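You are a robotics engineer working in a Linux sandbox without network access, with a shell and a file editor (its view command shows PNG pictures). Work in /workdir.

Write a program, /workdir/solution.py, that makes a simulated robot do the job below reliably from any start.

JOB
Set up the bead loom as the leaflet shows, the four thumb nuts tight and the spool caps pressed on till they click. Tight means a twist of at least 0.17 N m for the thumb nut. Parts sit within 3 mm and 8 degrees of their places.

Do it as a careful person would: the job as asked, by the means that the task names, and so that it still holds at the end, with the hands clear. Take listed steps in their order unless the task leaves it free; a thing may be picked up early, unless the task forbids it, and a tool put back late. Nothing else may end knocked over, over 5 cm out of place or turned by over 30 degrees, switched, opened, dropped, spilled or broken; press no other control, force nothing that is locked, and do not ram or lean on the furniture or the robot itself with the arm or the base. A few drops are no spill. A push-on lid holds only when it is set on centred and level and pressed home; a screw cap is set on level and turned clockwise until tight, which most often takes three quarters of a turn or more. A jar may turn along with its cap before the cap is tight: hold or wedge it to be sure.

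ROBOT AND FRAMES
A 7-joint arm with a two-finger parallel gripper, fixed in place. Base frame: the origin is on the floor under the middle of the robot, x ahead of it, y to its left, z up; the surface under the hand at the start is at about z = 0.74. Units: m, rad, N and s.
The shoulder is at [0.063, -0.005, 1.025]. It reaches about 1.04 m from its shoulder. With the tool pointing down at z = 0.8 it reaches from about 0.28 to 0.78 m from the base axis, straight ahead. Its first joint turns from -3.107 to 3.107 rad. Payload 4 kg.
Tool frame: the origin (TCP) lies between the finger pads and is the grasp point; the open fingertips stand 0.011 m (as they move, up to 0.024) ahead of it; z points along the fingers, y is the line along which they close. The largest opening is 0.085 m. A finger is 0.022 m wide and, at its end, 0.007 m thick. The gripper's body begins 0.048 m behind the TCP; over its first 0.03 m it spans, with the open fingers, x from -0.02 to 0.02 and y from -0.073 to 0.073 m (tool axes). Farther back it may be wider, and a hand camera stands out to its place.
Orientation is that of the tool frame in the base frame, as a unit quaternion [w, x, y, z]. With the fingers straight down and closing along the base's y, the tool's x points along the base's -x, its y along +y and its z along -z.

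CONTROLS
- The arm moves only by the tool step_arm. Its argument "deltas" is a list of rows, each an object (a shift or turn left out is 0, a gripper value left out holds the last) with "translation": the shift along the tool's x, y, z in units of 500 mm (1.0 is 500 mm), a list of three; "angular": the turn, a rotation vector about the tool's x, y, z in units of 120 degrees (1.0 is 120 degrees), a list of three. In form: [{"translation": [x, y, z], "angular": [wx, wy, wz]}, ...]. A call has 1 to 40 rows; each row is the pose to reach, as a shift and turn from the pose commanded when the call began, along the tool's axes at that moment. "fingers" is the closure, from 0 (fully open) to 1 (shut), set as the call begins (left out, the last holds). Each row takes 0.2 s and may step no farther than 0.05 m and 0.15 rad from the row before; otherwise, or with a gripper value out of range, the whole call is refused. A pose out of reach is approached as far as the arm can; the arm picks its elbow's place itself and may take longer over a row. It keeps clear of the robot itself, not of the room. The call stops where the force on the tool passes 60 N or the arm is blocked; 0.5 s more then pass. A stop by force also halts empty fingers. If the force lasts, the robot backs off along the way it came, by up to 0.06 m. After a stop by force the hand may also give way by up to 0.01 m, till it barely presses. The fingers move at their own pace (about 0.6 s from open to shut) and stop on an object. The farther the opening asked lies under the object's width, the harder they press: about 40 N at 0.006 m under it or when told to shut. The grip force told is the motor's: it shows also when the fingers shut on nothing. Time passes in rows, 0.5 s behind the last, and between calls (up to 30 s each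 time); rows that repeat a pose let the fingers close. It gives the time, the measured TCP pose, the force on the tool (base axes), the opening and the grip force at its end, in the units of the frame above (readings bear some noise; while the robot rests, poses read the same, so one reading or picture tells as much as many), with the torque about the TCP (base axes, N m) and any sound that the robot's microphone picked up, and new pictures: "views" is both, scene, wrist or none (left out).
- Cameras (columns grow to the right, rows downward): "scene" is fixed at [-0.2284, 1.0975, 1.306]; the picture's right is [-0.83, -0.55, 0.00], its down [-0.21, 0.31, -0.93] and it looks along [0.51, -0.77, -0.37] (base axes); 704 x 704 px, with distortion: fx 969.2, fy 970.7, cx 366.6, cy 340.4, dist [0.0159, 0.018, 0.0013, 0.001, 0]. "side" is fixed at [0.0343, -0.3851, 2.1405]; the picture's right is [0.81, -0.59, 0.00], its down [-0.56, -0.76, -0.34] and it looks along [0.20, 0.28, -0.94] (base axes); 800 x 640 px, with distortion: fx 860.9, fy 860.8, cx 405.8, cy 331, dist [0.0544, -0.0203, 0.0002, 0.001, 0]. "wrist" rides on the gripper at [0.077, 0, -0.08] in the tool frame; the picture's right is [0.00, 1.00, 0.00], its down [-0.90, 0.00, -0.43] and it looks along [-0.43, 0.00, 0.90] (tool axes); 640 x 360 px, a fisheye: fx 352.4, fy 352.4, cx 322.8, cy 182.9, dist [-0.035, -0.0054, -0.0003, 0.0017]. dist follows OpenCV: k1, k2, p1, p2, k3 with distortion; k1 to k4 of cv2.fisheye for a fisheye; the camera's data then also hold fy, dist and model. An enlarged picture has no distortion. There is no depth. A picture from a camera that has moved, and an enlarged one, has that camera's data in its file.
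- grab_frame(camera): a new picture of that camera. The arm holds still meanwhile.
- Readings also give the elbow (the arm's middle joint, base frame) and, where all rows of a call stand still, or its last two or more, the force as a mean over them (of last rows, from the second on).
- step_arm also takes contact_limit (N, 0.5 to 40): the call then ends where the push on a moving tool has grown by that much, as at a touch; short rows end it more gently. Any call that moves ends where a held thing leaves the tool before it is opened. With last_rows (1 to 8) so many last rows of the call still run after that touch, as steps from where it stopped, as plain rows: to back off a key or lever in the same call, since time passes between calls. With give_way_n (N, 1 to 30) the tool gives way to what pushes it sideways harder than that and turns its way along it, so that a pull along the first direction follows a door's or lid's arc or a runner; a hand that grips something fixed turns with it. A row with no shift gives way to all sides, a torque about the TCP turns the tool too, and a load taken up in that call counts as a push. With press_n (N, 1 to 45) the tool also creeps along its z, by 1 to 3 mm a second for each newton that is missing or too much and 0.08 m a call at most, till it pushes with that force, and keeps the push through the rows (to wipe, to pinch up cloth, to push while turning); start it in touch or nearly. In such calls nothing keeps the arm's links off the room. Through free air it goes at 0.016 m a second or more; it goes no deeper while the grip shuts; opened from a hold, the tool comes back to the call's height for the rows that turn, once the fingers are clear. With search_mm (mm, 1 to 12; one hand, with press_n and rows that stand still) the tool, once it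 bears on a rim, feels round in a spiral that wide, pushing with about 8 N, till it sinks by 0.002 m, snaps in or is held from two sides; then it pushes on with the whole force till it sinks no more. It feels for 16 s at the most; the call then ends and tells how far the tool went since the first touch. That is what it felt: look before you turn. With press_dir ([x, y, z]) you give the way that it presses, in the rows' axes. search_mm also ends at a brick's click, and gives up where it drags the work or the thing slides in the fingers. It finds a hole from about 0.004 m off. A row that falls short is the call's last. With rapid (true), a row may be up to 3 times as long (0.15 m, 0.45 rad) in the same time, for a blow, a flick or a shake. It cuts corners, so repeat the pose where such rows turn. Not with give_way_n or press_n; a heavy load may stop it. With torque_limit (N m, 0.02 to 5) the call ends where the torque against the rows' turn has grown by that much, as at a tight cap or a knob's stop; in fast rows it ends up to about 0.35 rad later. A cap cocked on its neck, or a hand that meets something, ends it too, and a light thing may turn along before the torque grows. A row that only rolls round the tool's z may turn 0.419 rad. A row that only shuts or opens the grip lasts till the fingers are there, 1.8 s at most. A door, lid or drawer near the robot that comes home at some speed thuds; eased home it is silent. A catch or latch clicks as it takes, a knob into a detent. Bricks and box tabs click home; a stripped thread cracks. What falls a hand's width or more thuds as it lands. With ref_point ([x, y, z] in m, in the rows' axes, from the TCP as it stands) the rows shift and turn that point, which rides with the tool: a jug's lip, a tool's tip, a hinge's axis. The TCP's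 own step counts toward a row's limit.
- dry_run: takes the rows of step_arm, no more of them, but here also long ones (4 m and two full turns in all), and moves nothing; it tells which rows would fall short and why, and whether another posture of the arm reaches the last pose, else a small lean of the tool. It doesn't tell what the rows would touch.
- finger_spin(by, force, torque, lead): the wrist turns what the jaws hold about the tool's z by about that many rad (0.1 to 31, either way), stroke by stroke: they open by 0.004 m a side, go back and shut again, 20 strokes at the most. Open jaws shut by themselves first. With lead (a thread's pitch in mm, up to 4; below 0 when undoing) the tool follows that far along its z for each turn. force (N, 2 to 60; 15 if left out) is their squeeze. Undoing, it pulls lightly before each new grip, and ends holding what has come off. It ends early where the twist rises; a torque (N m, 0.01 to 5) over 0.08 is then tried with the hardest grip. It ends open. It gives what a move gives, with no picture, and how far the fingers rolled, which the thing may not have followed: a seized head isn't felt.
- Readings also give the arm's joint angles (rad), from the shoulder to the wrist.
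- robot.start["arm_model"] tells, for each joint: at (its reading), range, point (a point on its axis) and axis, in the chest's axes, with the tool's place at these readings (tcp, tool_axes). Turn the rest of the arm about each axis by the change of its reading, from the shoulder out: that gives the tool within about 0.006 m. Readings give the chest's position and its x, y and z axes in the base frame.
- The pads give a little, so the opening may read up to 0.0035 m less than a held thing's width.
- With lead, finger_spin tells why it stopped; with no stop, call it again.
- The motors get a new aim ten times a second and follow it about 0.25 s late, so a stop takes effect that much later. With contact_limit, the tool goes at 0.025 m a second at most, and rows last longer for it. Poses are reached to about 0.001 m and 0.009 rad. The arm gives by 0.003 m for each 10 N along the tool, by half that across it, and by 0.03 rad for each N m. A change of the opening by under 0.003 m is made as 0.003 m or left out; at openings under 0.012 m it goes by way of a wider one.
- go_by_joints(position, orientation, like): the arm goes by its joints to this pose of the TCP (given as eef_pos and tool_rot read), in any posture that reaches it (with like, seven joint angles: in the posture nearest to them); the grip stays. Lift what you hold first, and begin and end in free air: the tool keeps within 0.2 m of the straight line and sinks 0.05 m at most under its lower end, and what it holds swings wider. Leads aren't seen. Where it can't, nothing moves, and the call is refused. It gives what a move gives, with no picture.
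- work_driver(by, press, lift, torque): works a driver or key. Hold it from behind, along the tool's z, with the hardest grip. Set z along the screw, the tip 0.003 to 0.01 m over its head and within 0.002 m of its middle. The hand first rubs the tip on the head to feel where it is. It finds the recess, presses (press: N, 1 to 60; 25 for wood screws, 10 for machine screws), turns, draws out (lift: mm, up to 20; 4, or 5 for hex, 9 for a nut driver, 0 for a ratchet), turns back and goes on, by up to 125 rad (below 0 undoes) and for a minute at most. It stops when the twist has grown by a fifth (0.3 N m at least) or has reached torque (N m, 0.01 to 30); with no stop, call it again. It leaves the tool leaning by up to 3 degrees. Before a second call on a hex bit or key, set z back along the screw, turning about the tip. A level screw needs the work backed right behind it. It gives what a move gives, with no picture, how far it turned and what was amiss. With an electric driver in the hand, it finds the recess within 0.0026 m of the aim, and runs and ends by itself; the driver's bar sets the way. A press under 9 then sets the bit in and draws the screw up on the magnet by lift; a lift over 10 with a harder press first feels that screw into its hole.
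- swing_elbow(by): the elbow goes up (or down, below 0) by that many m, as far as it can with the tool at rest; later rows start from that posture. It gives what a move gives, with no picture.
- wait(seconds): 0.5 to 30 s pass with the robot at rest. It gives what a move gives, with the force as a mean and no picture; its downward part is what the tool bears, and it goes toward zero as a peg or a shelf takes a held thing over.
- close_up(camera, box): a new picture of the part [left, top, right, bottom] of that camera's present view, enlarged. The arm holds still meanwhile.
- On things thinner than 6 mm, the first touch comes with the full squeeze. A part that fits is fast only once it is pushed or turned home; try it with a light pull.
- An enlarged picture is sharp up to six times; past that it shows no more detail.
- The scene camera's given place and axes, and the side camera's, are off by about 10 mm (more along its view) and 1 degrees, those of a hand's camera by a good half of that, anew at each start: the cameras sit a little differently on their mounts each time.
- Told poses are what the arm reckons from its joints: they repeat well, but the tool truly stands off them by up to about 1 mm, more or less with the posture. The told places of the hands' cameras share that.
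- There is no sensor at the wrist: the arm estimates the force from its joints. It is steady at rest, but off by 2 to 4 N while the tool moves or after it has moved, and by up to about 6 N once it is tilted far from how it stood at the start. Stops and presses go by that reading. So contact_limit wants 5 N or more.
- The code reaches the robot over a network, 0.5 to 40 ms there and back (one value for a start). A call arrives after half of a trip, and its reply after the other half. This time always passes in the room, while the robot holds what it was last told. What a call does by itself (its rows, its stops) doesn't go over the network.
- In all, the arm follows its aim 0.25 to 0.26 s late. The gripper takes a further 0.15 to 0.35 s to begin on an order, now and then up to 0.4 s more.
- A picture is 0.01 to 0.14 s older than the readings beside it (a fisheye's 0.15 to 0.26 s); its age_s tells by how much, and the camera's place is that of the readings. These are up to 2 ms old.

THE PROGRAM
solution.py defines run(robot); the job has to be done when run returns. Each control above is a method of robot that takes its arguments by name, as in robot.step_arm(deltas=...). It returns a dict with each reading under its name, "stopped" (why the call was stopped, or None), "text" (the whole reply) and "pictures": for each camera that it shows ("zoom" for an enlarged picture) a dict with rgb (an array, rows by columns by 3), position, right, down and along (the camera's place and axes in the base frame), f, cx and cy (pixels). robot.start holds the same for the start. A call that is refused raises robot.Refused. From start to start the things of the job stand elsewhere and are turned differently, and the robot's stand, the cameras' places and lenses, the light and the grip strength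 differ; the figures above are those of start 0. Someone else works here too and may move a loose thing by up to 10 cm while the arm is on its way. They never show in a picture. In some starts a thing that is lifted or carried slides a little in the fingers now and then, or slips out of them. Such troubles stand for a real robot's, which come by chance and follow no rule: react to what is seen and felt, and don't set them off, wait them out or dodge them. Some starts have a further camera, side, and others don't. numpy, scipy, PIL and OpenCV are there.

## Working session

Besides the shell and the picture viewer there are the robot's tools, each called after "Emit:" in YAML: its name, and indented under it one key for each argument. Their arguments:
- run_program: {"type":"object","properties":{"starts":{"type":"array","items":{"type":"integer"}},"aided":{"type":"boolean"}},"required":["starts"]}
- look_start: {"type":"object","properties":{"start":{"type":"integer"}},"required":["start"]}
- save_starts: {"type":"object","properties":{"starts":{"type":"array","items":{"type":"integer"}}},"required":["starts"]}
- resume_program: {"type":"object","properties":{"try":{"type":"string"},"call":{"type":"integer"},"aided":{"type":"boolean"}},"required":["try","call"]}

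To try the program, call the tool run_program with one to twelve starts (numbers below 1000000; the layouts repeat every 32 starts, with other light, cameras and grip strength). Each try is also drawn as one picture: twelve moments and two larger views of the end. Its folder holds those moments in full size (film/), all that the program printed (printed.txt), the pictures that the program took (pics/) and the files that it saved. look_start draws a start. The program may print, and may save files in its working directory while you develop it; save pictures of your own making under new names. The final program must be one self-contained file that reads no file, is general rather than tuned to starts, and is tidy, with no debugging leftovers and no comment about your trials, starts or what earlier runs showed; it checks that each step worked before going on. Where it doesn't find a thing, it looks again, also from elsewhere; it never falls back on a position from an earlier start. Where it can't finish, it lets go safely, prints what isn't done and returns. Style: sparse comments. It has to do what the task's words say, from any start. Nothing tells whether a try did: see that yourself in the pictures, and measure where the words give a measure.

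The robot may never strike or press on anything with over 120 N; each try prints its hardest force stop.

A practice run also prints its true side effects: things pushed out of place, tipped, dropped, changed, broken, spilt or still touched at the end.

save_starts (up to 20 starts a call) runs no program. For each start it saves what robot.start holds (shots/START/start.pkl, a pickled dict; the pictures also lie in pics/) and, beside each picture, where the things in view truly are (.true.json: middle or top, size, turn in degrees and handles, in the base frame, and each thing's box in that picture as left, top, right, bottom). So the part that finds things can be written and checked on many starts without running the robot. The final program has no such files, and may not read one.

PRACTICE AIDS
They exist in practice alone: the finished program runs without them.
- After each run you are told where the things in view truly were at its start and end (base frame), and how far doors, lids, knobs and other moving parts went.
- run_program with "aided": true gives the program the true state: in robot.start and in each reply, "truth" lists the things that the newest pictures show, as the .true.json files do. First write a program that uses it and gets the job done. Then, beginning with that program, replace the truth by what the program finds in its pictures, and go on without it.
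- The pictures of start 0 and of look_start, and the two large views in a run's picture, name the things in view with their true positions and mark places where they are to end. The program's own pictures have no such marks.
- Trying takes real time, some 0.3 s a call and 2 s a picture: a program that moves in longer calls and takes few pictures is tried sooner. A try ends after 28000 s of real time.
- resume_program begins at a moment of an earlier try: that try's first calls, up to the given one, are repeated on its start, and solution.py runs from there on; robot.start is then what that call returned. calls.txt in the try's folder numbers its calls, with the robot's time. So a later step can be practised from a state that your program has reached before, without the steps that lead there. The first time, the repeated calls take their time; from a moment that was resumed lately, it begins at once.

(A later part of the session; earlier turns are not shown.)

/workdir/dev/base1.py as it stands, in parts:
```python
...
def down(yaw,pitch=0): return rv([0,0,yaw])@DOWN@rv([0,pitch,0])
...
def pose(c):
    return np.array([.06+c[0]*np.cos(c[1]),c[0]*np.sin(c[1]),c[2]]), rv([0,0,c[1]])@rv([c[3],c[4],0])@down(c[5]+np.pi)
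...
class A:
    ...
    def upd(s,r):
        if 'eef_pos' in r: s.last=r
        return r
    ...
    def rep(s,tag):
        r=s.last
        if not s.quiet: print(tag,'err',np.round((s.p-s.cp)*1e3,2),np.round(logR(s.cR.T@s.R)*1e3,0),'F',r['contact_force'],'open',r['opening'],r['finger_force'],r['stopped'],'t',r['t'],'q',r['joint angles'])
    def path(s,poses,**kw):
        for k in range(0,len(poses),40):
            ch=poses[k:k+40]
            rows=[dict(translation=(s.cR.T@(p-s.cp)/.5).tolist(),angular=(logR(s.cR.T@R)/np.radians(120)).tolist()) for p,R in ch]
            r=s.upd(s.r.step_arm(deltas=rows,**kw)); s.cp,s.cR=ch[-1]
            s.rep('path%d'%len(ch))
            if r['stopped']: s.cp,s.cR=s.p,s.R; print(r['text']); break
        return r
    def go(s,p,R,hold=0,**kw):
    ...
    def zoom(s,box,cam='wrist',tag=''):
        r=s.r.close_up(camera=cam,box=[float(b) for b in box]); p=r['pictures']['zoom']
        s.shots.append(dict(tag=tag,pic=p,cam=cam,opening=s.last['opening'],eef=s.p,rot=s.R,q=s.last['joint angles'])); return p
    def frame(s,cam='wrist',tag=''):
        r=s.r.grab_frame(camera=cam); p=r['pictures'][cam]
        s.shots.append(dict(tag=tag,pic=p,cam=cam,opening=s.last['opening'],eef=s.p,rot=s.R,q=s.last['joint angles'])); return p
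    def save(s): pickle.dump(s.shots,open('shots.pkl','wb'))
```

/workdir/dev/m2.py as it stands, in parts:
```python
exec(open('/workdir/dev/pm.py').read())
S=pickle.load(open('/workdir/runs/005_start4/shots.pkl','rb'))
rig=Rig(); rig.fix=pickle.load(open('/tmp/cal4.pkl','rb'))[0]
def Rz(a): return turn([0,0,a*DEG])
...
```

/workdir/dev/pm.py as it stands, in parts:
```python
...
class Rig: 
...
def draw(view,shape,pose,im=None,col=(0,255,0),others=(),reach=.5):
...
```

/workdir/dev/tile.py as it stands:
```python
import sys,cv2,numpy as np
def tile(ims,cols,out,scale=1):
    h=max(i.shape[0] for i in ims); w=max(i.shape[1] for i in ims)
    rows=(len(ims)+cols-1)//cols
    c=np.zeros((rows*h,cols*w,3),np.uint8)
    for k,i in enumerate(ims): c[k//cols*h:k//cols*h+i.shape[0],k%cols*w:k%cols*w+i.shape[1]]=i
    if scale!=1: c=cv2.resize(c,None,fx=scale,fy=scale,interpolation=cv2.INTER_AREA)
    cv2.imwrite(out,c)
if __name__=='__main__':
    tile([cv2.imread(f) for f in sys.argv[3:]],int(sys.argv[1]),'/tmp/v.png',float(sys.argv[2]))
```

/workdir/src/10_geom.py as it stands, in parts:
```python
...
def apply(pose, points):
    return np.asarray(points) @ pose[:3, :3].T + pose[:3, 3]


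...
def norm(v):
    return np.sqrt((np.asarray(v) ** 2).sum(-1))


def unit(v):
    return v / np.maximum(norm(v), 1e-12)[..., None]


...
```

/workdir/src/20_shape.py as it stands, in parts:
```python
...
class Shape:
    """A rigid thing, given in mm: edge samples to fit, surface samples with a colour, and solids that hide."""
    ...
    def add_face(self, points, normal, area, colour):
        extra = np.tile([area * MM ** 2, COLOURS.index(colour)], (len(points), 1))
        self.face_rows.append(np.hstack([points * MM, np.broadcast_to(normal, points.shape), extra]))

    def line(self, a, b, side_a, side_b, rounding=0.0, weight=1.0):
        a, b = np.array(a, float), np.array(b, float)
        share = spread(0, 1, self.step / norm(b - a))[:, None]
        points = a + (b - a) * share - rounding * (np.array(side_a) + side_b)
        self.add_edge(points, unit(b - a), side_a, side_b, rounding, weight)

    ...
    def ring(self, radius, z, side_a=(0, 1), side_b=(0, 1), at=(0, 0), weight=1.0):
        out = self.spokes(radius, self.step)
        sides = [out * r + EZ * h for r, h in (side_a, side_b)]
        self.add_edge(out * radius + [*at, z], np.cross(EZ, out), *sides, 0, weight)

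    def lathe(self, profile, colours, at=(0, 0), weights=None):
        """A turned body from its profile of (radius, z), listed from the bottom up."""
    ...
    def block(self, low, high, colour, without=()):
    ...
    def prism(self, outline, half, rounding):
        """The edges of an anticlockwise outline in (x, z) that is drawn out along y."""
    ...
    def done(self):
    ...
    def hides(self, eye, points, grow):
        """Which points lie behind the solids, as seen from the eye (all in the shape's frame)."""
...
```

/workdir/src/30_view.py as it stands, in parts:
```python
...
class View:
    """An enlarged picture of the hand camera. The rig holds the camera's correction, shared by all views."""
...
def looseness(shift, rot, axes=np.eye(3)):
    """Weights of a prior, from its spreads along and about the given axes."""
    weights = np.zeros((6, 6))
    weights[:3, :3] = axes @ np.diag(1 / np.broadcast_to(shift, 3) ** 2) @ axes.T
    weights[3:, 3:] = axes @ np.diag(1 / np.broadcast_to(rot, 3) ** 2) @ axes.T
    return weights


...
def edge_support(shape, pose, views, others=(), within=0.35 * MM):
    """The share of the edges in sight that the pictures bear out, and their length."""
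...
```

View /tmp/v.png

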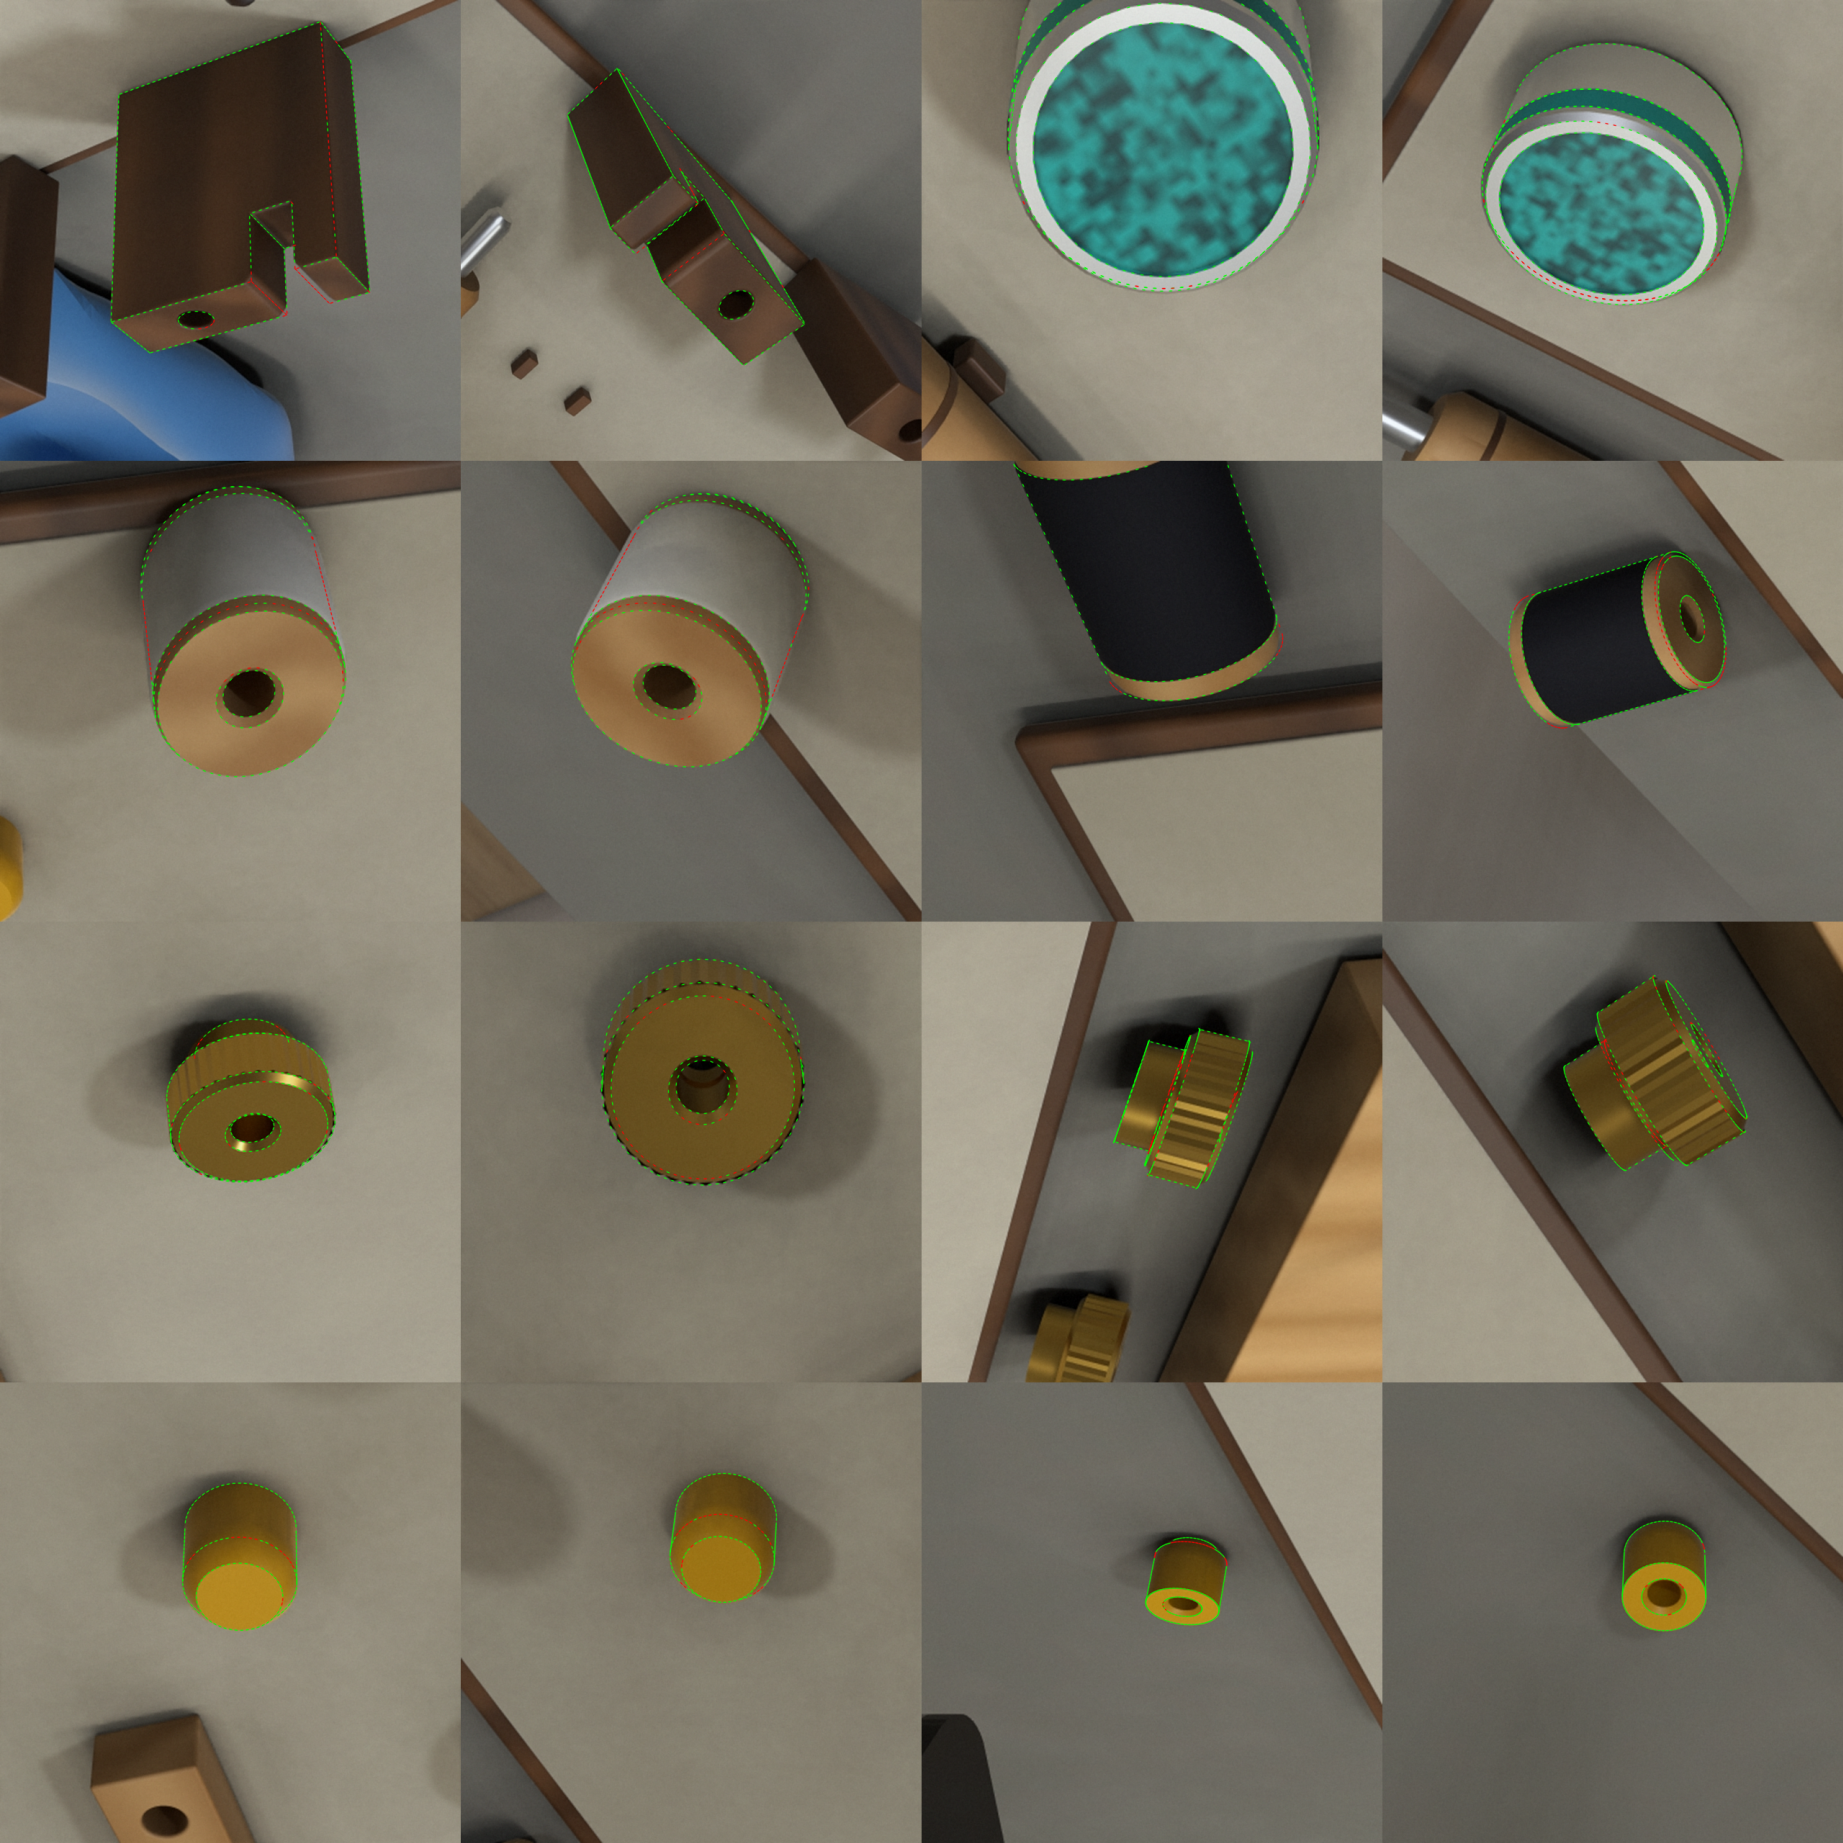

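```bash
cd /workdir
cat dev/base1.py > solution.py; cat >> solution.py <<'E'
def run(robot):
    a=A(robot); pi=np.pi
    sc=robot.start['pictures']['scene']; p=np.array([.45,.15,.95])
    def shot(tag):
        c=np.array([sc['right'],sc['down'],sc['along']])@(p+a.R@[0,0,-.13]-sc['position']); u=sc['f']*c[:2]/c[2]+[sc['cx'],sc['cy']]; h=sc['f']*.19/c[2]
        a.zoom([max(0,u[0]-h),max(0,u[1]-h),min(704,u[0]+h),min(704,u[1]+h)],'scene',tag)
    d=sc['position']-(p+[0,0,.08]); d/=np.linalg.norm(d)
    z=np.array([0,0,-1.])+d*d[2]; z/=np.linalg.norm(z)
    a.go(p,np.array([np.cross(d,z),d,z]).T,hold=3); shot('y')
    a.go(p,np.array([-d,np.cross(z,-d),z]).T,hold=3)
    for f in (0,.5,.8,1):
        a.path([(a.cp,a.cR)]*7,fingers=f); shot('x')
    a.go([.55,.08,.93],down(pi),hold=3)
    for f in (0,.2,.4,.5,.6,.7,.8,.85,.9,1):
        a.path([(a.cp,a.cR)]*7,fingers=f); a.zoom([170,150,480,360],tag='fing')
        if f in (0,1): a.frame(tag='raw')
    a.path([(a.cp,a.cR)]*5,fingers=0)
    a.go([.55,.08,1.0],down(1.5))
    r=a.upd(robot.swing_elbow(by=.2)); a.rep('swing'); print(r['text'])
    for R in (down(pi,-.6),down(pi,-1.1),down(pi/2,-1.1),down(0.1,-1.1),down(-pi/2,-1.1),down(2.4,-1.1),down(pi)):
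        a.go([.52,.25,.95],R)
    a.save()
E
```

```text
(no output)
```

Emit:
run_program:
  starts: [4]

```text
start 4: the program crashed; ended at 79 s after 47 calls; force stops 0; side effects: loom bed is still touched; picture: runs/006_start4/film.png
truly, at the start (base frame, m): loom bed middle [0.64, 0.08, 0.791], turned -90.0 degrees; loom cheek middle [0.568, 0.482, 0.779], turned 175.0 degrees; loom cheek middle [0.758, 0.246, 0.77], turned 37.0 degrees; loom cheek middle [0.653, 0.487, 0.779], turned 7.0 degrees; loom cheek middle [0.842, 0.353, 0.77], turned -160.0 degrees; warp roller middle [0.525, 0.258, 0.751], turned 87.0 degrees; spring bridge middle [0.715, -0.235, 0.757], turned 180.0 degrees; black thread spool middle [0.422, -0.3, 0.753], turned -92.0 degrees; teal seed bead tin middle [0.484, 0.345, 0.76], turned 90.0 degrees; warp roller middle [0.543, 0.39, 0.76], turned 180.0 degrees; spring bridge middle [0.606, -0.252, 0.757], turned 99.0 degrees; white thread spool middle [0.463, -0.197, 0.765], turned -54.0 degrees; red seed bead tin middle [0.47, 0.449, 0.76], turned 68.0 degrees; thumb nut middle [0.587, -0.113, 0.751], turned -66.0 degrees; thumb nut middle [0.555, -0.191, 0.757], turned -72.0 degrees; thumb nut middle [0.666, -0.115, 0.751], turned 38.0 degrees
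truly, at the end (base frame, m): loom bed middle [0.64, 0.08, 0.791], turned -90.0 degrees; loom cheek middle [0.568, 0.482, 0.779], turned 175.0 degrees; loom cheek middle [0.758, 0.246, 0.77], turned 37.0 degrees; loom cheek middle [0.653, 0.487, 0.779], turned 7.0 degrees; loom cheek middle [0.842, 0.353, 0.77], turned -160.0 degrees; warp roller middle [0.525, 0.258, 0.751], turned 87.0 degrees; spring bridge middle [0.715, -0.235, 0.757], turned 180.0 degrees; black thread spool middle [0.422, -0.3, 0.753], turned -92.0 degrees; teal seed bead tin middle [0.484, 0.345, 0.76], turned 90.0 degrees; warp roller middle [0.543, 0.39, 0.76], turned 180.0 degrees; spring bridge middle [0.606, -0.252, 0.757], turned 99.0 degrees; white thread spool middle [0.463, -0.197, 0.765], turned -54.0 degrees; red seed bead tin middle [0.47, 0.449, 0.76], turned 68.0 degrees; thumb nut middle [0.587, -0.113, 0.751], turned -66.0 degrees; thumb nut middle [0.555, -0.191, 0.757], turned -72.0 degrees; thumb nut middle [0.666, -0.115, 0.751], turned 38.0 degrees
 [0.298, 1.093, -0.314, 0.555, -0.01, 2.054, -0.529]
path13 err [ 0.3 -0.6  0.1] [ 228.   -0. -440.] F [0.2, -3.5, -0.8] open 0.0851 0.1 None t 61.7 q [-0.632, 0.873, -0.853, 2.016, -1.232, 0.555, -0.079]
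path18 err [-0.2 -0.2  0.1] [-179.  367. -286.] F [0.8, -1.6, 0.7] open 0.0851 0.0 None t 65.9 q [-0.483, 1.016, -1.216, 2.48, -0.23, -1.038, 1.204]
path18 err [2.7 1.4 0.5] [-303.  259. 1605.] F [1.0, -2.3, -1.1] open 0.0851 0.2 None t 69.2 q [-0.319, 1.401, -1.492, 2.531, -0.384, -1.63, 2.283]
path3 err [3.1 1.2 0.3] [-263.  228. 1614.] F [-0.1, -1.7, -0.4] open 0.0851 0.1 None t 70.3 q [-0.267, 1.201, -1.438, 2.484, -0.576, -1.557, 2.538]
path13 err [1.9 0.5 0.3] [ 620. 1525. -116.] F [-1.5, -0.2, 0.3] open 0.0851 0.1 None t 75.7 q [0.147, 0.852, -0.051, 1.1, -0.541, 1.607, 1.265]
path18 err [5.9 0.2 7.2] [ 952. -320. -989.] F [2.1, -3.5, 0.1] open 0.0851 0.1 stopped in row 13: the arm was blocked; the commanded pose is now the measured one t 78.8 q [-0.208, 1.307, -0.286, 1.299, -1.171, 1.812, 0.621]
t: 78.8
eef_pos: [0.5259, 0.2502, 0.9572]
tool_rot: [0.746, -0.612, -0.008, 0.262]
contact_force: [2.1, -3.5, 0.1]
wrist_torque: [-0.19, 0.15, 0.13]
opening: 0.0851
finger_force: 0.1
joint angles: [-0.208, 1.307, -0.286, 1.299, -1.171, 1.812, 0.621]
elbow: [0.4559, -0.089, 1.136]
joints allow a turn about the tool's z of: [3.665, -3.665]
the forearm leant on something, up to 31 N
chest position: [0.0001, 0.0, 1.0247]
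chest axes: [[1.0, 0.0, 0.0], [0.0, 1.0, 0.0], [0.0, 0.0, 1.0]]
stops so far: 1
stopped in row 13: the arm was blocked; the commanded pose is now the measured one
Traceback (most recent call last):
  File "solution.py", line 90, in run
    a.go([.52,.25,.95],R)
    ~~~~^^^^^^^^^^^^^^^^^
  File "solution.py", line 49, in go
    for k in range(0,len(ps),18): r=s.path(ps[k:k+18],**kw)
                                    ~~~~~~^^^^^^^^^^^^^^^^^
  File "solution.py", line 36, in path
    r=s.upd(s.r.step_arm(deltas=rows,**kw)); s.cp,s.cR=ch[-1]
            ~~~~~~~~~~~~^^^^^^^^^^^^^^^^^^
Refused: row 1 steps farther than a row can; nothing moved
```

```bash
cd /workdir && grep -v "^ \|^Tra" runs/006_start4/printed.txt | cut -c1-190 | sed 's/F \[[^]]*\]//' | head -52; ls runs/006_start4/pics | grep png | tr '\n' ' '
```

```text
path9 err [-0.4  0.   0. ] [2. 4. 0.]  open 0.0851 0.0 None t 2.5 q [0.063, 0.37, -0.271, 1.758, -0.047, 1.016, 3.058]
path18 err [-0.1 -0.2 -0.5] [-3. -0. -1.]  open 0.0851 0.0 None t 6.8 q [0.454, 0.351, 0.255, 1.777, -0.26, 1.037, 0.7]
path18 err [ 0.3 -0.3  0. ] [-3. -1. -2.]  open 0.0851 0.0 None t 10.9 q [0.798, 0.41, 0.747, 1.784, -0.464, 1.114, -1.234]
path7 err [ 0.3 -0.3  0. ] [-3. -1. -2.]  open 0.0851 0.1 None t 12.8 q [0.798, 0.41, 0.747, 1.784, -0.464, 1.114, -1.234]
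path7 err [ 0.3 -0.3  0. ] [-3. -1. -2.]  open 0.0428 0.1 None t 15.4 q [0.798, 0.41, 0.747, 1.784, -0.464, 1.114, -1.234]
path7 err [ 0.3 -0.3  0. ] [-3. -1. -2.]  open 0.0167 0.2 None t 17.8 q [0.798, 0.41, 0.747, 1.784, -0.464, 1.114, -1.234]
path7 err [ 0.3 -0.3  0. ] [-3. -1. -2.]  open 0.0 17.6 None t 20.2 q [0.798, 0.41, 0.747, 1.784, -0.463, 1.114, -1.234]
path13 err [ 0.6 -0.3  0.2] [-0. -2. -0.]  open 0.0 17.7 None t 23.4 q [0.419, 0.562, 0.415, 1.515, -0.241, 1.115, 0.047]
path7 err [ 0.6 -0.3  0.3] [ 0.  0. -0.]  open 0.0851 0.0 None t 26.1 q [0.419, 0.562, 0.415, 1.517, -0.241, 1.115, 0.047]
path7 err [ 0.6 -0.3  0.4] [ 0.  0. -0.]  open 0.0684 0.0 None t 28.5 q [0.419, 0.562, 0.415, 1.517, -0.241, 1.115, 0.047]
path7 err [ 0.6 -0.3  0.3] [ 0.  0. -0.]  open 0.0511 0.0 None t 30.9 q [0.419, 0.562, 0.415, 1.517, -0.241, 1.115, 0.047]
path7 err [ 0.6 -0.3  0.4] [ 0.  0. -0.]  open 0.0425 0.1 None t 33.3 q [0.419, 0.562, 0.415, 1.517, -0.241, 1.115, 0.047]
path7 err [ 0.6 -0.3  0.4] [ 0.  0. -0.]  open 0.0344 0.1 None t 35.7 q [0.419, 0.562, 0.415, 1.517, -0.241, 1.115, 0.047]
path7 err [ 0.6 -0.3  0.3] [ 0.  0. -0.]  open 0.0252 0.0 None t 38.0 q [0.419, 0.562, 0.415, 1.517, -0.241, 1.115, 0.047]
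path7 err [ 0.6 -0.3  0.4] [ 0.  0. -0.]  open 0.0173 0.0 None t 40.4 q [0.419, 0.562, 0.415, 1.517, -0.241, 1.115, 0.047]
path7 err [ 0.6 -0.3  0.3] [ 0.  0. -0.]  open 0.0131 0.0 None t 42.8 q [0.419, 0.562, 0.415, 1.517, -0.241, 1.115, 0.047]
path7 err [ 0.6 -0.3  0.4] [ 0.  0. -0.]  open 0.0085 0.1 None t 45.2 q [0.419, 0.562, 0.415, 1.517, -0.241, 1.115, 0.047]
path7 err [ 0.6 -0.3  0.3] [ 0.  0. -0.]  open 0.0 15.7 None t 47.6 q [0.419, 0.562, 0.415, 1.517, -0.241, 1.115, 0.047]
path5 err [ 0.6 -0.3  0.3] [ 0.  0. -0.]  open 0.0851 0.0 None t 50.0 q [0.419, 0.562, 0.415, 1.517, -0.241, 1.115, 0.047]
path12 err [-0.1  0.2  0.3] [ 3. -0.  1.]  open 0.0851 0.0 None t 52.9 q [0.67, 0.574, 0.874, 1.4, -0.44, 1.367, -1.431]
swing err [0.2 0.1 0.1] [ 1.  1. -3.]  open 0.0851 0.0 None t 54.4 q [0.51, 0.513, 0.574, 1.391, -0.279, 1.318, -1.564]
t: 54.4
eef_pos: [0.5502, 0.0801, 1.0001]
tool_rot: [0.0, -0.683, 0.731, -0.001]
contact_force: [-2.2, -0.8, 0.2]
wrist_torque: [0.11, -0.36, -0.01]
opening: 0.0851
finger_force: 0.0
joint angles: [0.51, 0.513, 0.574, 1.391, -0.279, 1.318, -1.564]
elbow: [0.2459, 0.096, 1.3901]
out of reach, approached as far as the arm can: row 1
chest position: [0.0001, 0.0, 1.0247]
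chest axes: [[1.0, 0.0, 0.0], [0.0, 1.0, 0.0], [0.0, 0.0, 1.0]]
path13 err [ 0.1 -0.1 -0.3] [-1.  3. -2.]  open 0.0851 0.1 None t 57.5 q [0.36, 1.066, -0.059, 0.579, -0.19, 2.046, -0.44]
path4 err [ 0.  -0.2  0.2] [ -2. 495.   1.]  open 0.0851 0.0 None t 58.5 q [0.298, 1.093, -0.314, 0.555, -0.01, 2.054, -0.529]
path13 err [ 0.3 -0.6  0.1] [ 228.   -0. -440.]  open 0.0851 0.1 None t 61.7 q [-0.632, 0.873, -0.853, 2.016, -1.232, 0.555, -0.079]
path18 err [-0.2 -0.2  0.1] [-179.  367. -286.]  open 0.0851 0.0 None t 65.9 q [-0.483, 1.016, -1.216, 2.48, -0.23, -1.038, 1.204]
path18 err [2.7 1.4 0.5] [-303.  259. 1605.]  open 0.0851 0.2 None t 69.2 q [-0.319, 1.401, -1.492, 2.531, -0.384, -1.63, 2.283]
path3 err [3.1 1.2 0.3] [-263.  228. 1614.]  open 0.0851 0.1 None t 70.3 q [-0.267, 1.201, -1.438, 2.484, -0.576, -1.557, 2.538]
path13 err [1.9 0.5 0.3] [ 620. 1525. -116.]  open 0.0851 0.1 None t 75.7 q [0.147, 0.852, -0.051, 1.1, -0.541, 1.607, 1.265]
path18 err [5.9 0.2 7.2] [ 952. -320. -989.]  open 0.0851 0.1 stopped in row 13: the arm was blocked; the commanded pose is now the measured one t 78.8 q [-0.208, 1.307, -0
t: 78.8
eef_pos: [0.5259, 0.2502, 0.9572]
tool_rot: [0.746, -0.612, -0.008, 0.262]
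contact_force: [2.1, -3.5, 0.1]
wrist_torque: [-0.19, 0.15, 0.13]
opening: 0.0851
finger_force: 0.1
joint angles: [-0.208, 1.307, -0.286, 1.299, -1.171, 1.812, 0.621]
elbow: [0.4559, -0.089, 1.136]
joints allow a turn about the tool's z of: [3.665, -3.665]
the forearm leant on something, up to 31 N
000_scene.png 000_side.png 000_wrist.png 002_zoom.png 008_zoom.png 010_zoom.png 012_zoom.png 015_zoom.png 019_zoom.png 020_wrist.png 023_zoom.png 025_zoom.png 027_zoom.png 030_zoom.png 032_zoom.png 034_zoom.png 037_zoom.png 039_zoom.png 041_zoom.png 042_wrist.png 
```

```bash
cd /workdir
cat > dev/hand.py <<'E'
exec(open('/workdir/dev/pm.py').read())
import json
from base1 import coords
st=pickle.load(open('/workdir/shots/4/start.pkl','rb')); sc=st['pictures']['scene']
p=np.array([.45,.15,.95]); d=sc['position']-(p+[0,0,.08]); d/=np.linalg.norm(d); z=np.array([0,0,-1.])+d*d[2]; z/=np.linalg.norm(z)
Ry=np.array([np.cross(d,z),d,z]).T; Rx=np.array([-d,np.cross(z,-d),z]).T
ims=[]
for n,R,ax in (('002',Ry,0),('008',Rx,1),('012',Rx,1)):
    j=json.load(open(f'/workdir/runs/006_start4/pics/{n}_zoom.json')); im=cv2.imread(f'/workdir/runs/006_start4/pics/{n}_zoom.png')
    U,Z=np.meshgrid(np.arange(-110,120,.4),np.arange(-320,50,.4)); P=np.zeros(U.shape+(3,)); P[...,ax]=U*MM; P[...,2]=Z*MM
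    c=(P@R.T+p-j['position'])@np.array([j['right'],j['down'],j['along']]).T
    o=cv2.remap(im,(j['f']*c[...,0]/c[...,2]+j['cx']).astype('f4'),(j['f']*c[...,1]/c[...,2]+j['cy']).astype('f4'),cv2.INTER_CUBIC)
    o=(255*(o/255.)**.55).astype('u1')
    for u in range(-100,120,20): cv2.line(o,(int((u+110)/.4),0),(int((u+110)/.4),999),(0,200,0),1); cv2.putText(o,str(u),(int((u+110)/.4),12),0,.4,(0,0,255))
    for u in range(-300,50,20): cv2.line(o,(0,int((u+320)/.4)),(999,int((u+320)/.4)),(0,200,0),1); cv2.putText(o,str(u),(0,int((u+320)/.4)),0,.4,(0,0,255))
    ims.append(o)
tile(ims,3,'/tmp/v.png')
E
python3 dev/hand.py
```

```text
(no output)
```

View /tmp/v.png

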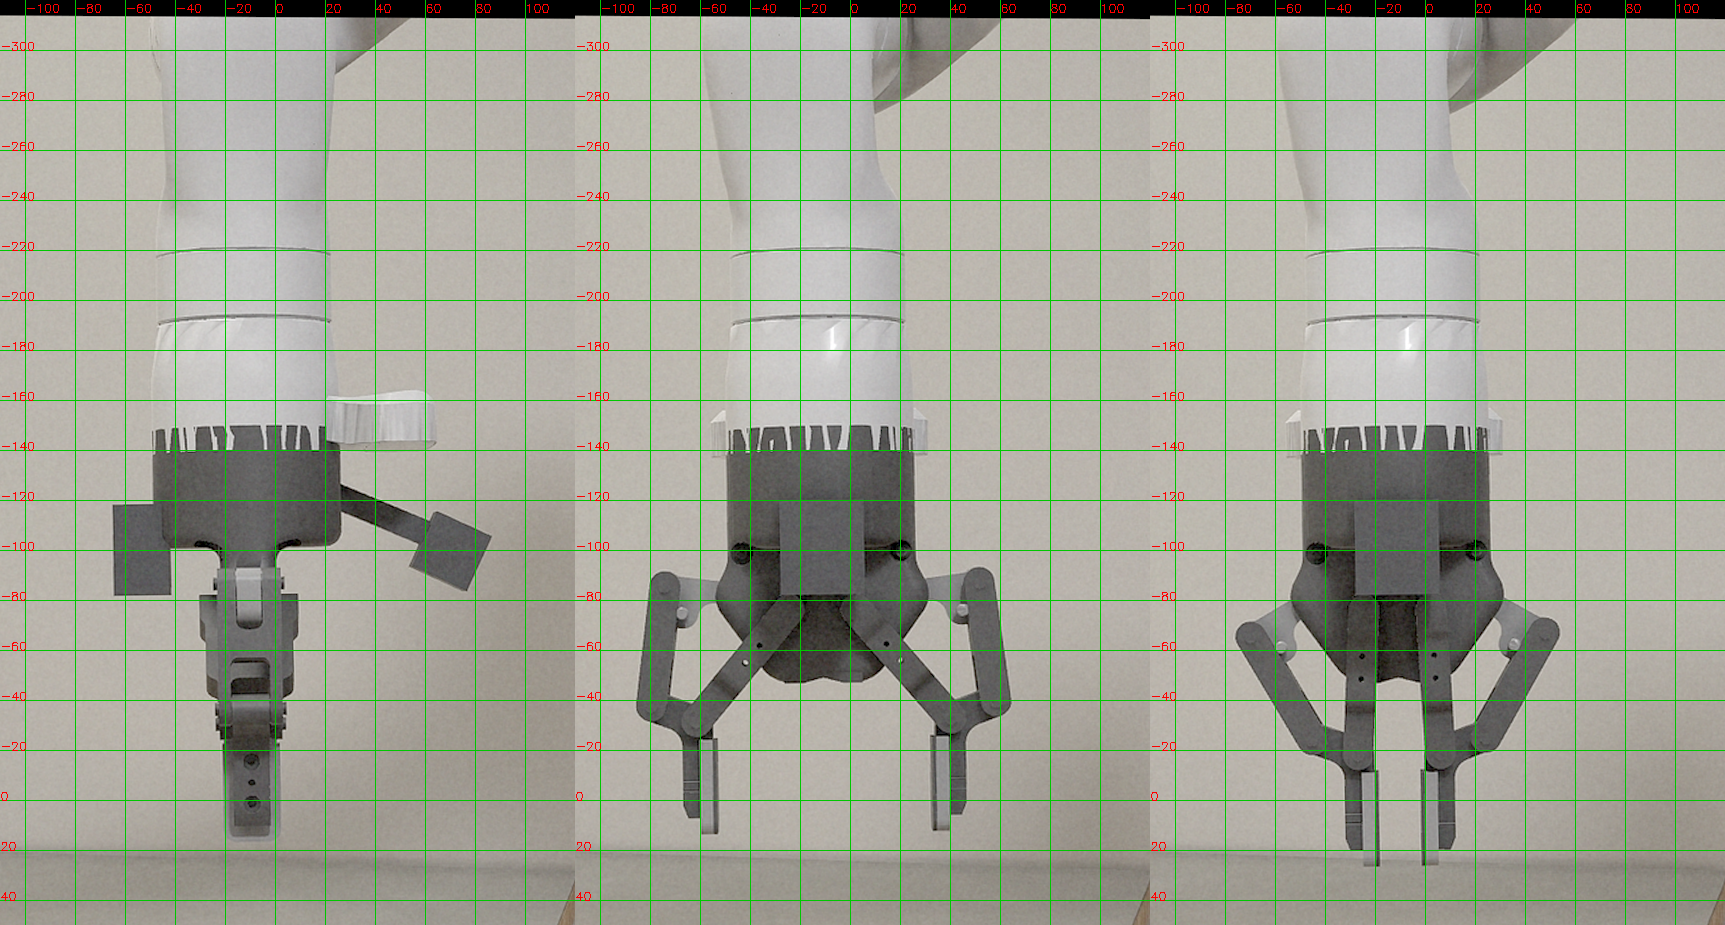

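```bash
cd /workdir
cat > src/25_models.py <<'E'

# The bed's frame: on the table under its middle, x along it, the wells at -y.
BED_TOP, SLOT_FLOOR, WELL_FLOOR, ROD_TOP, PIN_TOP = 23.0, 19.0, 19.0, 102.0, 64.5
RODS = [(x, y) for x in (-115, 115) for y in (-50, 50)]
PINS = [(-36, 42), (36, 42)]
WELLS = [(-36, -36), (36, -36)]
MAT_SIZE = (130.0, 95.0, 9.0)


def mirrored(half):
    return half + [(r, -z) for r, z in half[::-1]]


def bed_shape():
    shape = Shape(3.0)
    corners = [(-170, -75), (170, -75), (170, 75), (-170, 75)]
    for k, (x, y) in enumerate(corners):
        u, v = corners[(k + 1) % 4]
        shape.line((x, y, BED_TOP), (u, v, BED_TOP), EZ, unit(np.array([v - y, x - u, 0.0])))
    shape.block((-170, -75, 0), (170, 75, BED_TOP), 'wood')
    for x, y in RODS:
        slot = [(np.sign(x) * u, np.sign(y) * v, BED_TOP)
                for u, v in ((98.3, 41.3), (151.6, 41.3), (151.6, 58.6), (98.3, 58.6))]
        for k in range(4):
            shape.line(slot[k], slot[(k + 1) % 4], EZ, EZ)
    for places, top in ((RODS, ROD_TOP), (PINS, PIN_TOP)):
        for at in places:
            shape.lathe([(2.92, BED_TOP), (2.92, top - 1.2), (2.0, top), (0, top)], ['any'] * 3, at, [0.5, 1])
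    for at in WELLS:
        shape.ring(19.9, BED_TOP, at=at)
    return shape.done()


def cheek_shape():
    shape = Shape(1.6)
    shape.prism([(-26, -30), (26, -30), (26, 30), (16.6, 30), (16.6, 14), (7.4, 14), (7.4, 30), (-26, 30)], 8, 0.6)
    shape.block((-26, -8, -30), (7.4, 8, 30), 'walnut', [(0, 1)])
    shape.block((16.6, -8, -30), (26, 8, 30), 'walnut', [(0, -1)])
    shape.block((7.4, -8, -30), (16.6, 8, 14), 'walnut', [(0, -1), (0, 1)])
    shape.boxes.append(np.array([(-26, -8, -30), (26, 8, 14)]) * MM)
    shape.ring(3.65, 30, at=(-10, 0), weight=2.0)
    shape.ring(3.65, -30, (0, -1), (0, -1), at=(-10, 0))
    return shape.done()


def bridge_shape():
    shape = Shape(2.0)
    shape.prism([(-61, -6), (61, -6), (61, 6), (-61, 6)], 9, 0.3)
    shape.block((-61, -9, -6), (61, 9, 6), 'wood')
    spring = shape.face_rows[-1]
    spring[(np.abs(spring[:, 0]) < 32 * MM) & (np.abs(spring[:, 1]) < 5 * MM), 7] = COLOURS.index('pale')
    shape.block((-31, -3, 6), (31, 3, 9.5), 'any')
    for x in (-50, 50):
        shape.ring(3.65, 6, at=(x, 0), weight=2.0)
        shape.ring(3.65, -6, (0, -1), (0, -1), at=(x, 0))
    return shape.done()


def roller_shape():
    shape = Shape(1.8)
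    half = [(0, -60), (3, -60), (4, -59), (4, -40), (9, -40), (11, -38), (11, -31.9), (11, -30.1)]
    colours = ['pale', 'pale', 'pale', 'wood', 'wood', 'wood', 'any']
    weights = [0.5, 0, 0.5, 1, 0.2, 1, 1]
    shape.lathe(mirrored(half), colours + ['wood'] + colours[::-1], weights=weights + weights[::-1])
    return shape.done()


def nut_shape():
    shape = Shape(1.2)
    shape.lathe([(0, -7), (3.3, -7), (4.3, -8), (9, -8), (9, -2), (11.5, -2), (12.9, -1), (12.9, 7), (11.5, 8),
                 (4.3, 8), (3.3, 7), (0, 7)], ['any', 'any'] + ['brass'] * 7 + ['any', 'any'],
                weights=[1, 0.5, 1, 0.3, 0.3, 1, 1, 0.5, 0.5, 1])
    return shape.done()


def spool_shape(thread):
    shape = Shape(1.4)
    half = [(0, -15), (3.5, -15), (4.55, -16), (12.5, -16), (13, -15), (13, -13), (13.35, -12.9)]
    colours = ['any', 'wood', 'wood', 'wood', 'wood', 'any']
    weights = [1, 0.5, 1, 0.2, 0, 1]
    shape.lathe(mirrored(half), colours + [thread] + colours[::-1], weights=weights + weights[::-1])
    return shape.done()


def cap_shape():
    shape = Shape(1.0)
    shape.lathe([(0, -6), (3, -6), (4.2, -7), (8, -7), (8, 4.3), (6, 7), (0, 7)], ['any'] + ['yellow'] * 5,
                weights=[1.5, 0.7, 1, 0.4, 1])
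    return shape.done()


def tin_shape(beads):
    shape = Shape(1.6)
    shape.lathe([(0, -11), (18, -11), (19.1, -9.8), (19.1, 3.9), (19.1, 8.7), (19.1, 9.8), (18.05, 11), (16, 11),
                 (0, 11)], ['pale', 'pale', 'pale', beads, 'pale', 'pale', 'pale', beads],
                weights=[0.3, 0.5, 1, 1, 0.3, 1, 1.5])
    return shape.done()


def finger_tip(opening):
    """How far (m) the fingertips stand ahead of the TCP: the fingers swing on links as they close."""
    return np.sqrt(0.0575 ** 2 - (0.037 - (0.085 - opening) / 2) ** 2) - 0.033


def hand_shape(opening):
    shape = Shape(2.0)
    gap, tip = opening / 2 / MM, finger_tip(opening) / MM
    knuckle = 64 + 0.24 * gap
    for side in (-1, 1):
        for x, y0, y1, z0, z1 in ((11, gap, gap + 7, tip - 38, tip), (8, gap + 7, gap + 14, tip - 45, tip - 6),
                                  (14, gap, gap + 19, tip - 52, tip - 37), (14, gap + 14, gap + 33, tip - 62, tip - 42),
                                  (19, 6, gap + 16, -84, tip - 42), (11, gap + 14, knuckle, -94, tip - 60)):
            low, high = sorted((side * y0, side * y1))
            shape.boxes.append(np.array([(-x, low, z0), (x, high, z1)]) * MM)
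        inner, outer = side * gap, side * (gap + 7)
        shape.line((11, inner, tip), (11, outer, tip), EX, EZ)
        shape.line((11, inner, tip - 12), (11, inner, tip), EX, -side * EY)
        shape.line((11, outer, tip - 6), (11, outer, tip), EX, side * EY)
    shape.boxes += [np.array(box) * MM for box in (((-20, -42, -102), (20, 42, -48)),)]
    shape.add_face(np.zeros((1, 3)), EZ, 0, 'any')
    return shape.done()
E
cat > dev/m3.py <<'E'
exec(open('/workdir/dev/pm.py').read()); exec(open('/workdir/src/25_models.py').read())
import json
from base1 import down
rig=Rig(); rig.fix=pickle.load(open('/tmp/cal4.pkl','rb'))[0]
tool=frame([.5506,.0797,.9303],down(np.pi))
ims=[]
for n,w in zip('019 023 025 027 030 032 034 037 039 041'.split(),[.0851,.0684,.0511,.0425,.0344,.0252,.0173,.0131,.0085,0]):
    j=json.load(open(f'/workdir/runs/006_start4/pics/{n}_zoom.json')); j['rgb']=cv2.imread(f'/workdir/runs/006_start4/pics/{n}_zoom.png')[...,::-1]
    v=View(j,rig); h=hand_shape(w); h.step=1
    p=fit(h,tool,[v],[2,1.5,1,.7,.5,.3,.3],looseness(.003,1e-4))
    print(w,((inv(tool)@p)[:3,3]*1e3).round(2),edge_support(h,p,[v]))
    if w in(.0851,.0425,.0173):
        im=v.rgb[...,::-1].copy(); im=(255*(im/255.)**.6).astype('u1')
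        g=np.stack(np.meshgrid(np.arange(640),np.arange(640)),-1).reshape(-1,2); P=apply(v.pose,np.c_[(g-v.centre)/v.f,np.ones(len(g))]*.3)
        m=h.hides(apply(inv(tool),v.pose[:3,3]),apply(inv(tool),P),.8*MM).reshape(640,640); im[m,0]=120
        ims.append(draw(v,h,tool,im))
tile(ims,3,'/tmp/v.png')
E
python3 dev/m3.py
```

```text
0.0851 [-0.15 -0.33  0.02] (np.float64(0.2376942178904754), np.float64(0.02443255804445608))
0.0684 [0.61 0.51 0.02] (np.float64(0.19441138489120602), np.float64(0.022570465369230113))
0.0511 [0.04 0.1  0.08] (np.float64(0.12507087270019732), np.float64(0.01935364613306222))
0.0425 [0.37 0.77 0.01] (np.float64(0.16688096121068124), np.float64(0.020841806384709095))
0.0344 [0.33 0.87 0.01] (np.float64(0.18707162898561988), np.float64(0.020485099874419477))
0.0252 [-0.53 -0.03  0.02] (np.float64(0.21562912891524932), np.float64(0.020300640656250594))
0.0173 [-0.46 -0.04  0.01] (np.float64(0.22147613799596755), np.float64(0.020102524561900665))
0.0131 [-0.62 -0.25 -0.01] (np.float64(0.2765759714338607), np.float64(0.020059780962218724))
0.0085 [-0.14 -0.2  -0.02] (np.float64(0.197433783061642), np.float64(0.019929429424467637))
0 [0.03 0.49 0.01] (np.float64(0.21929808993163746), np.float64(0.019871146109291832))
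```

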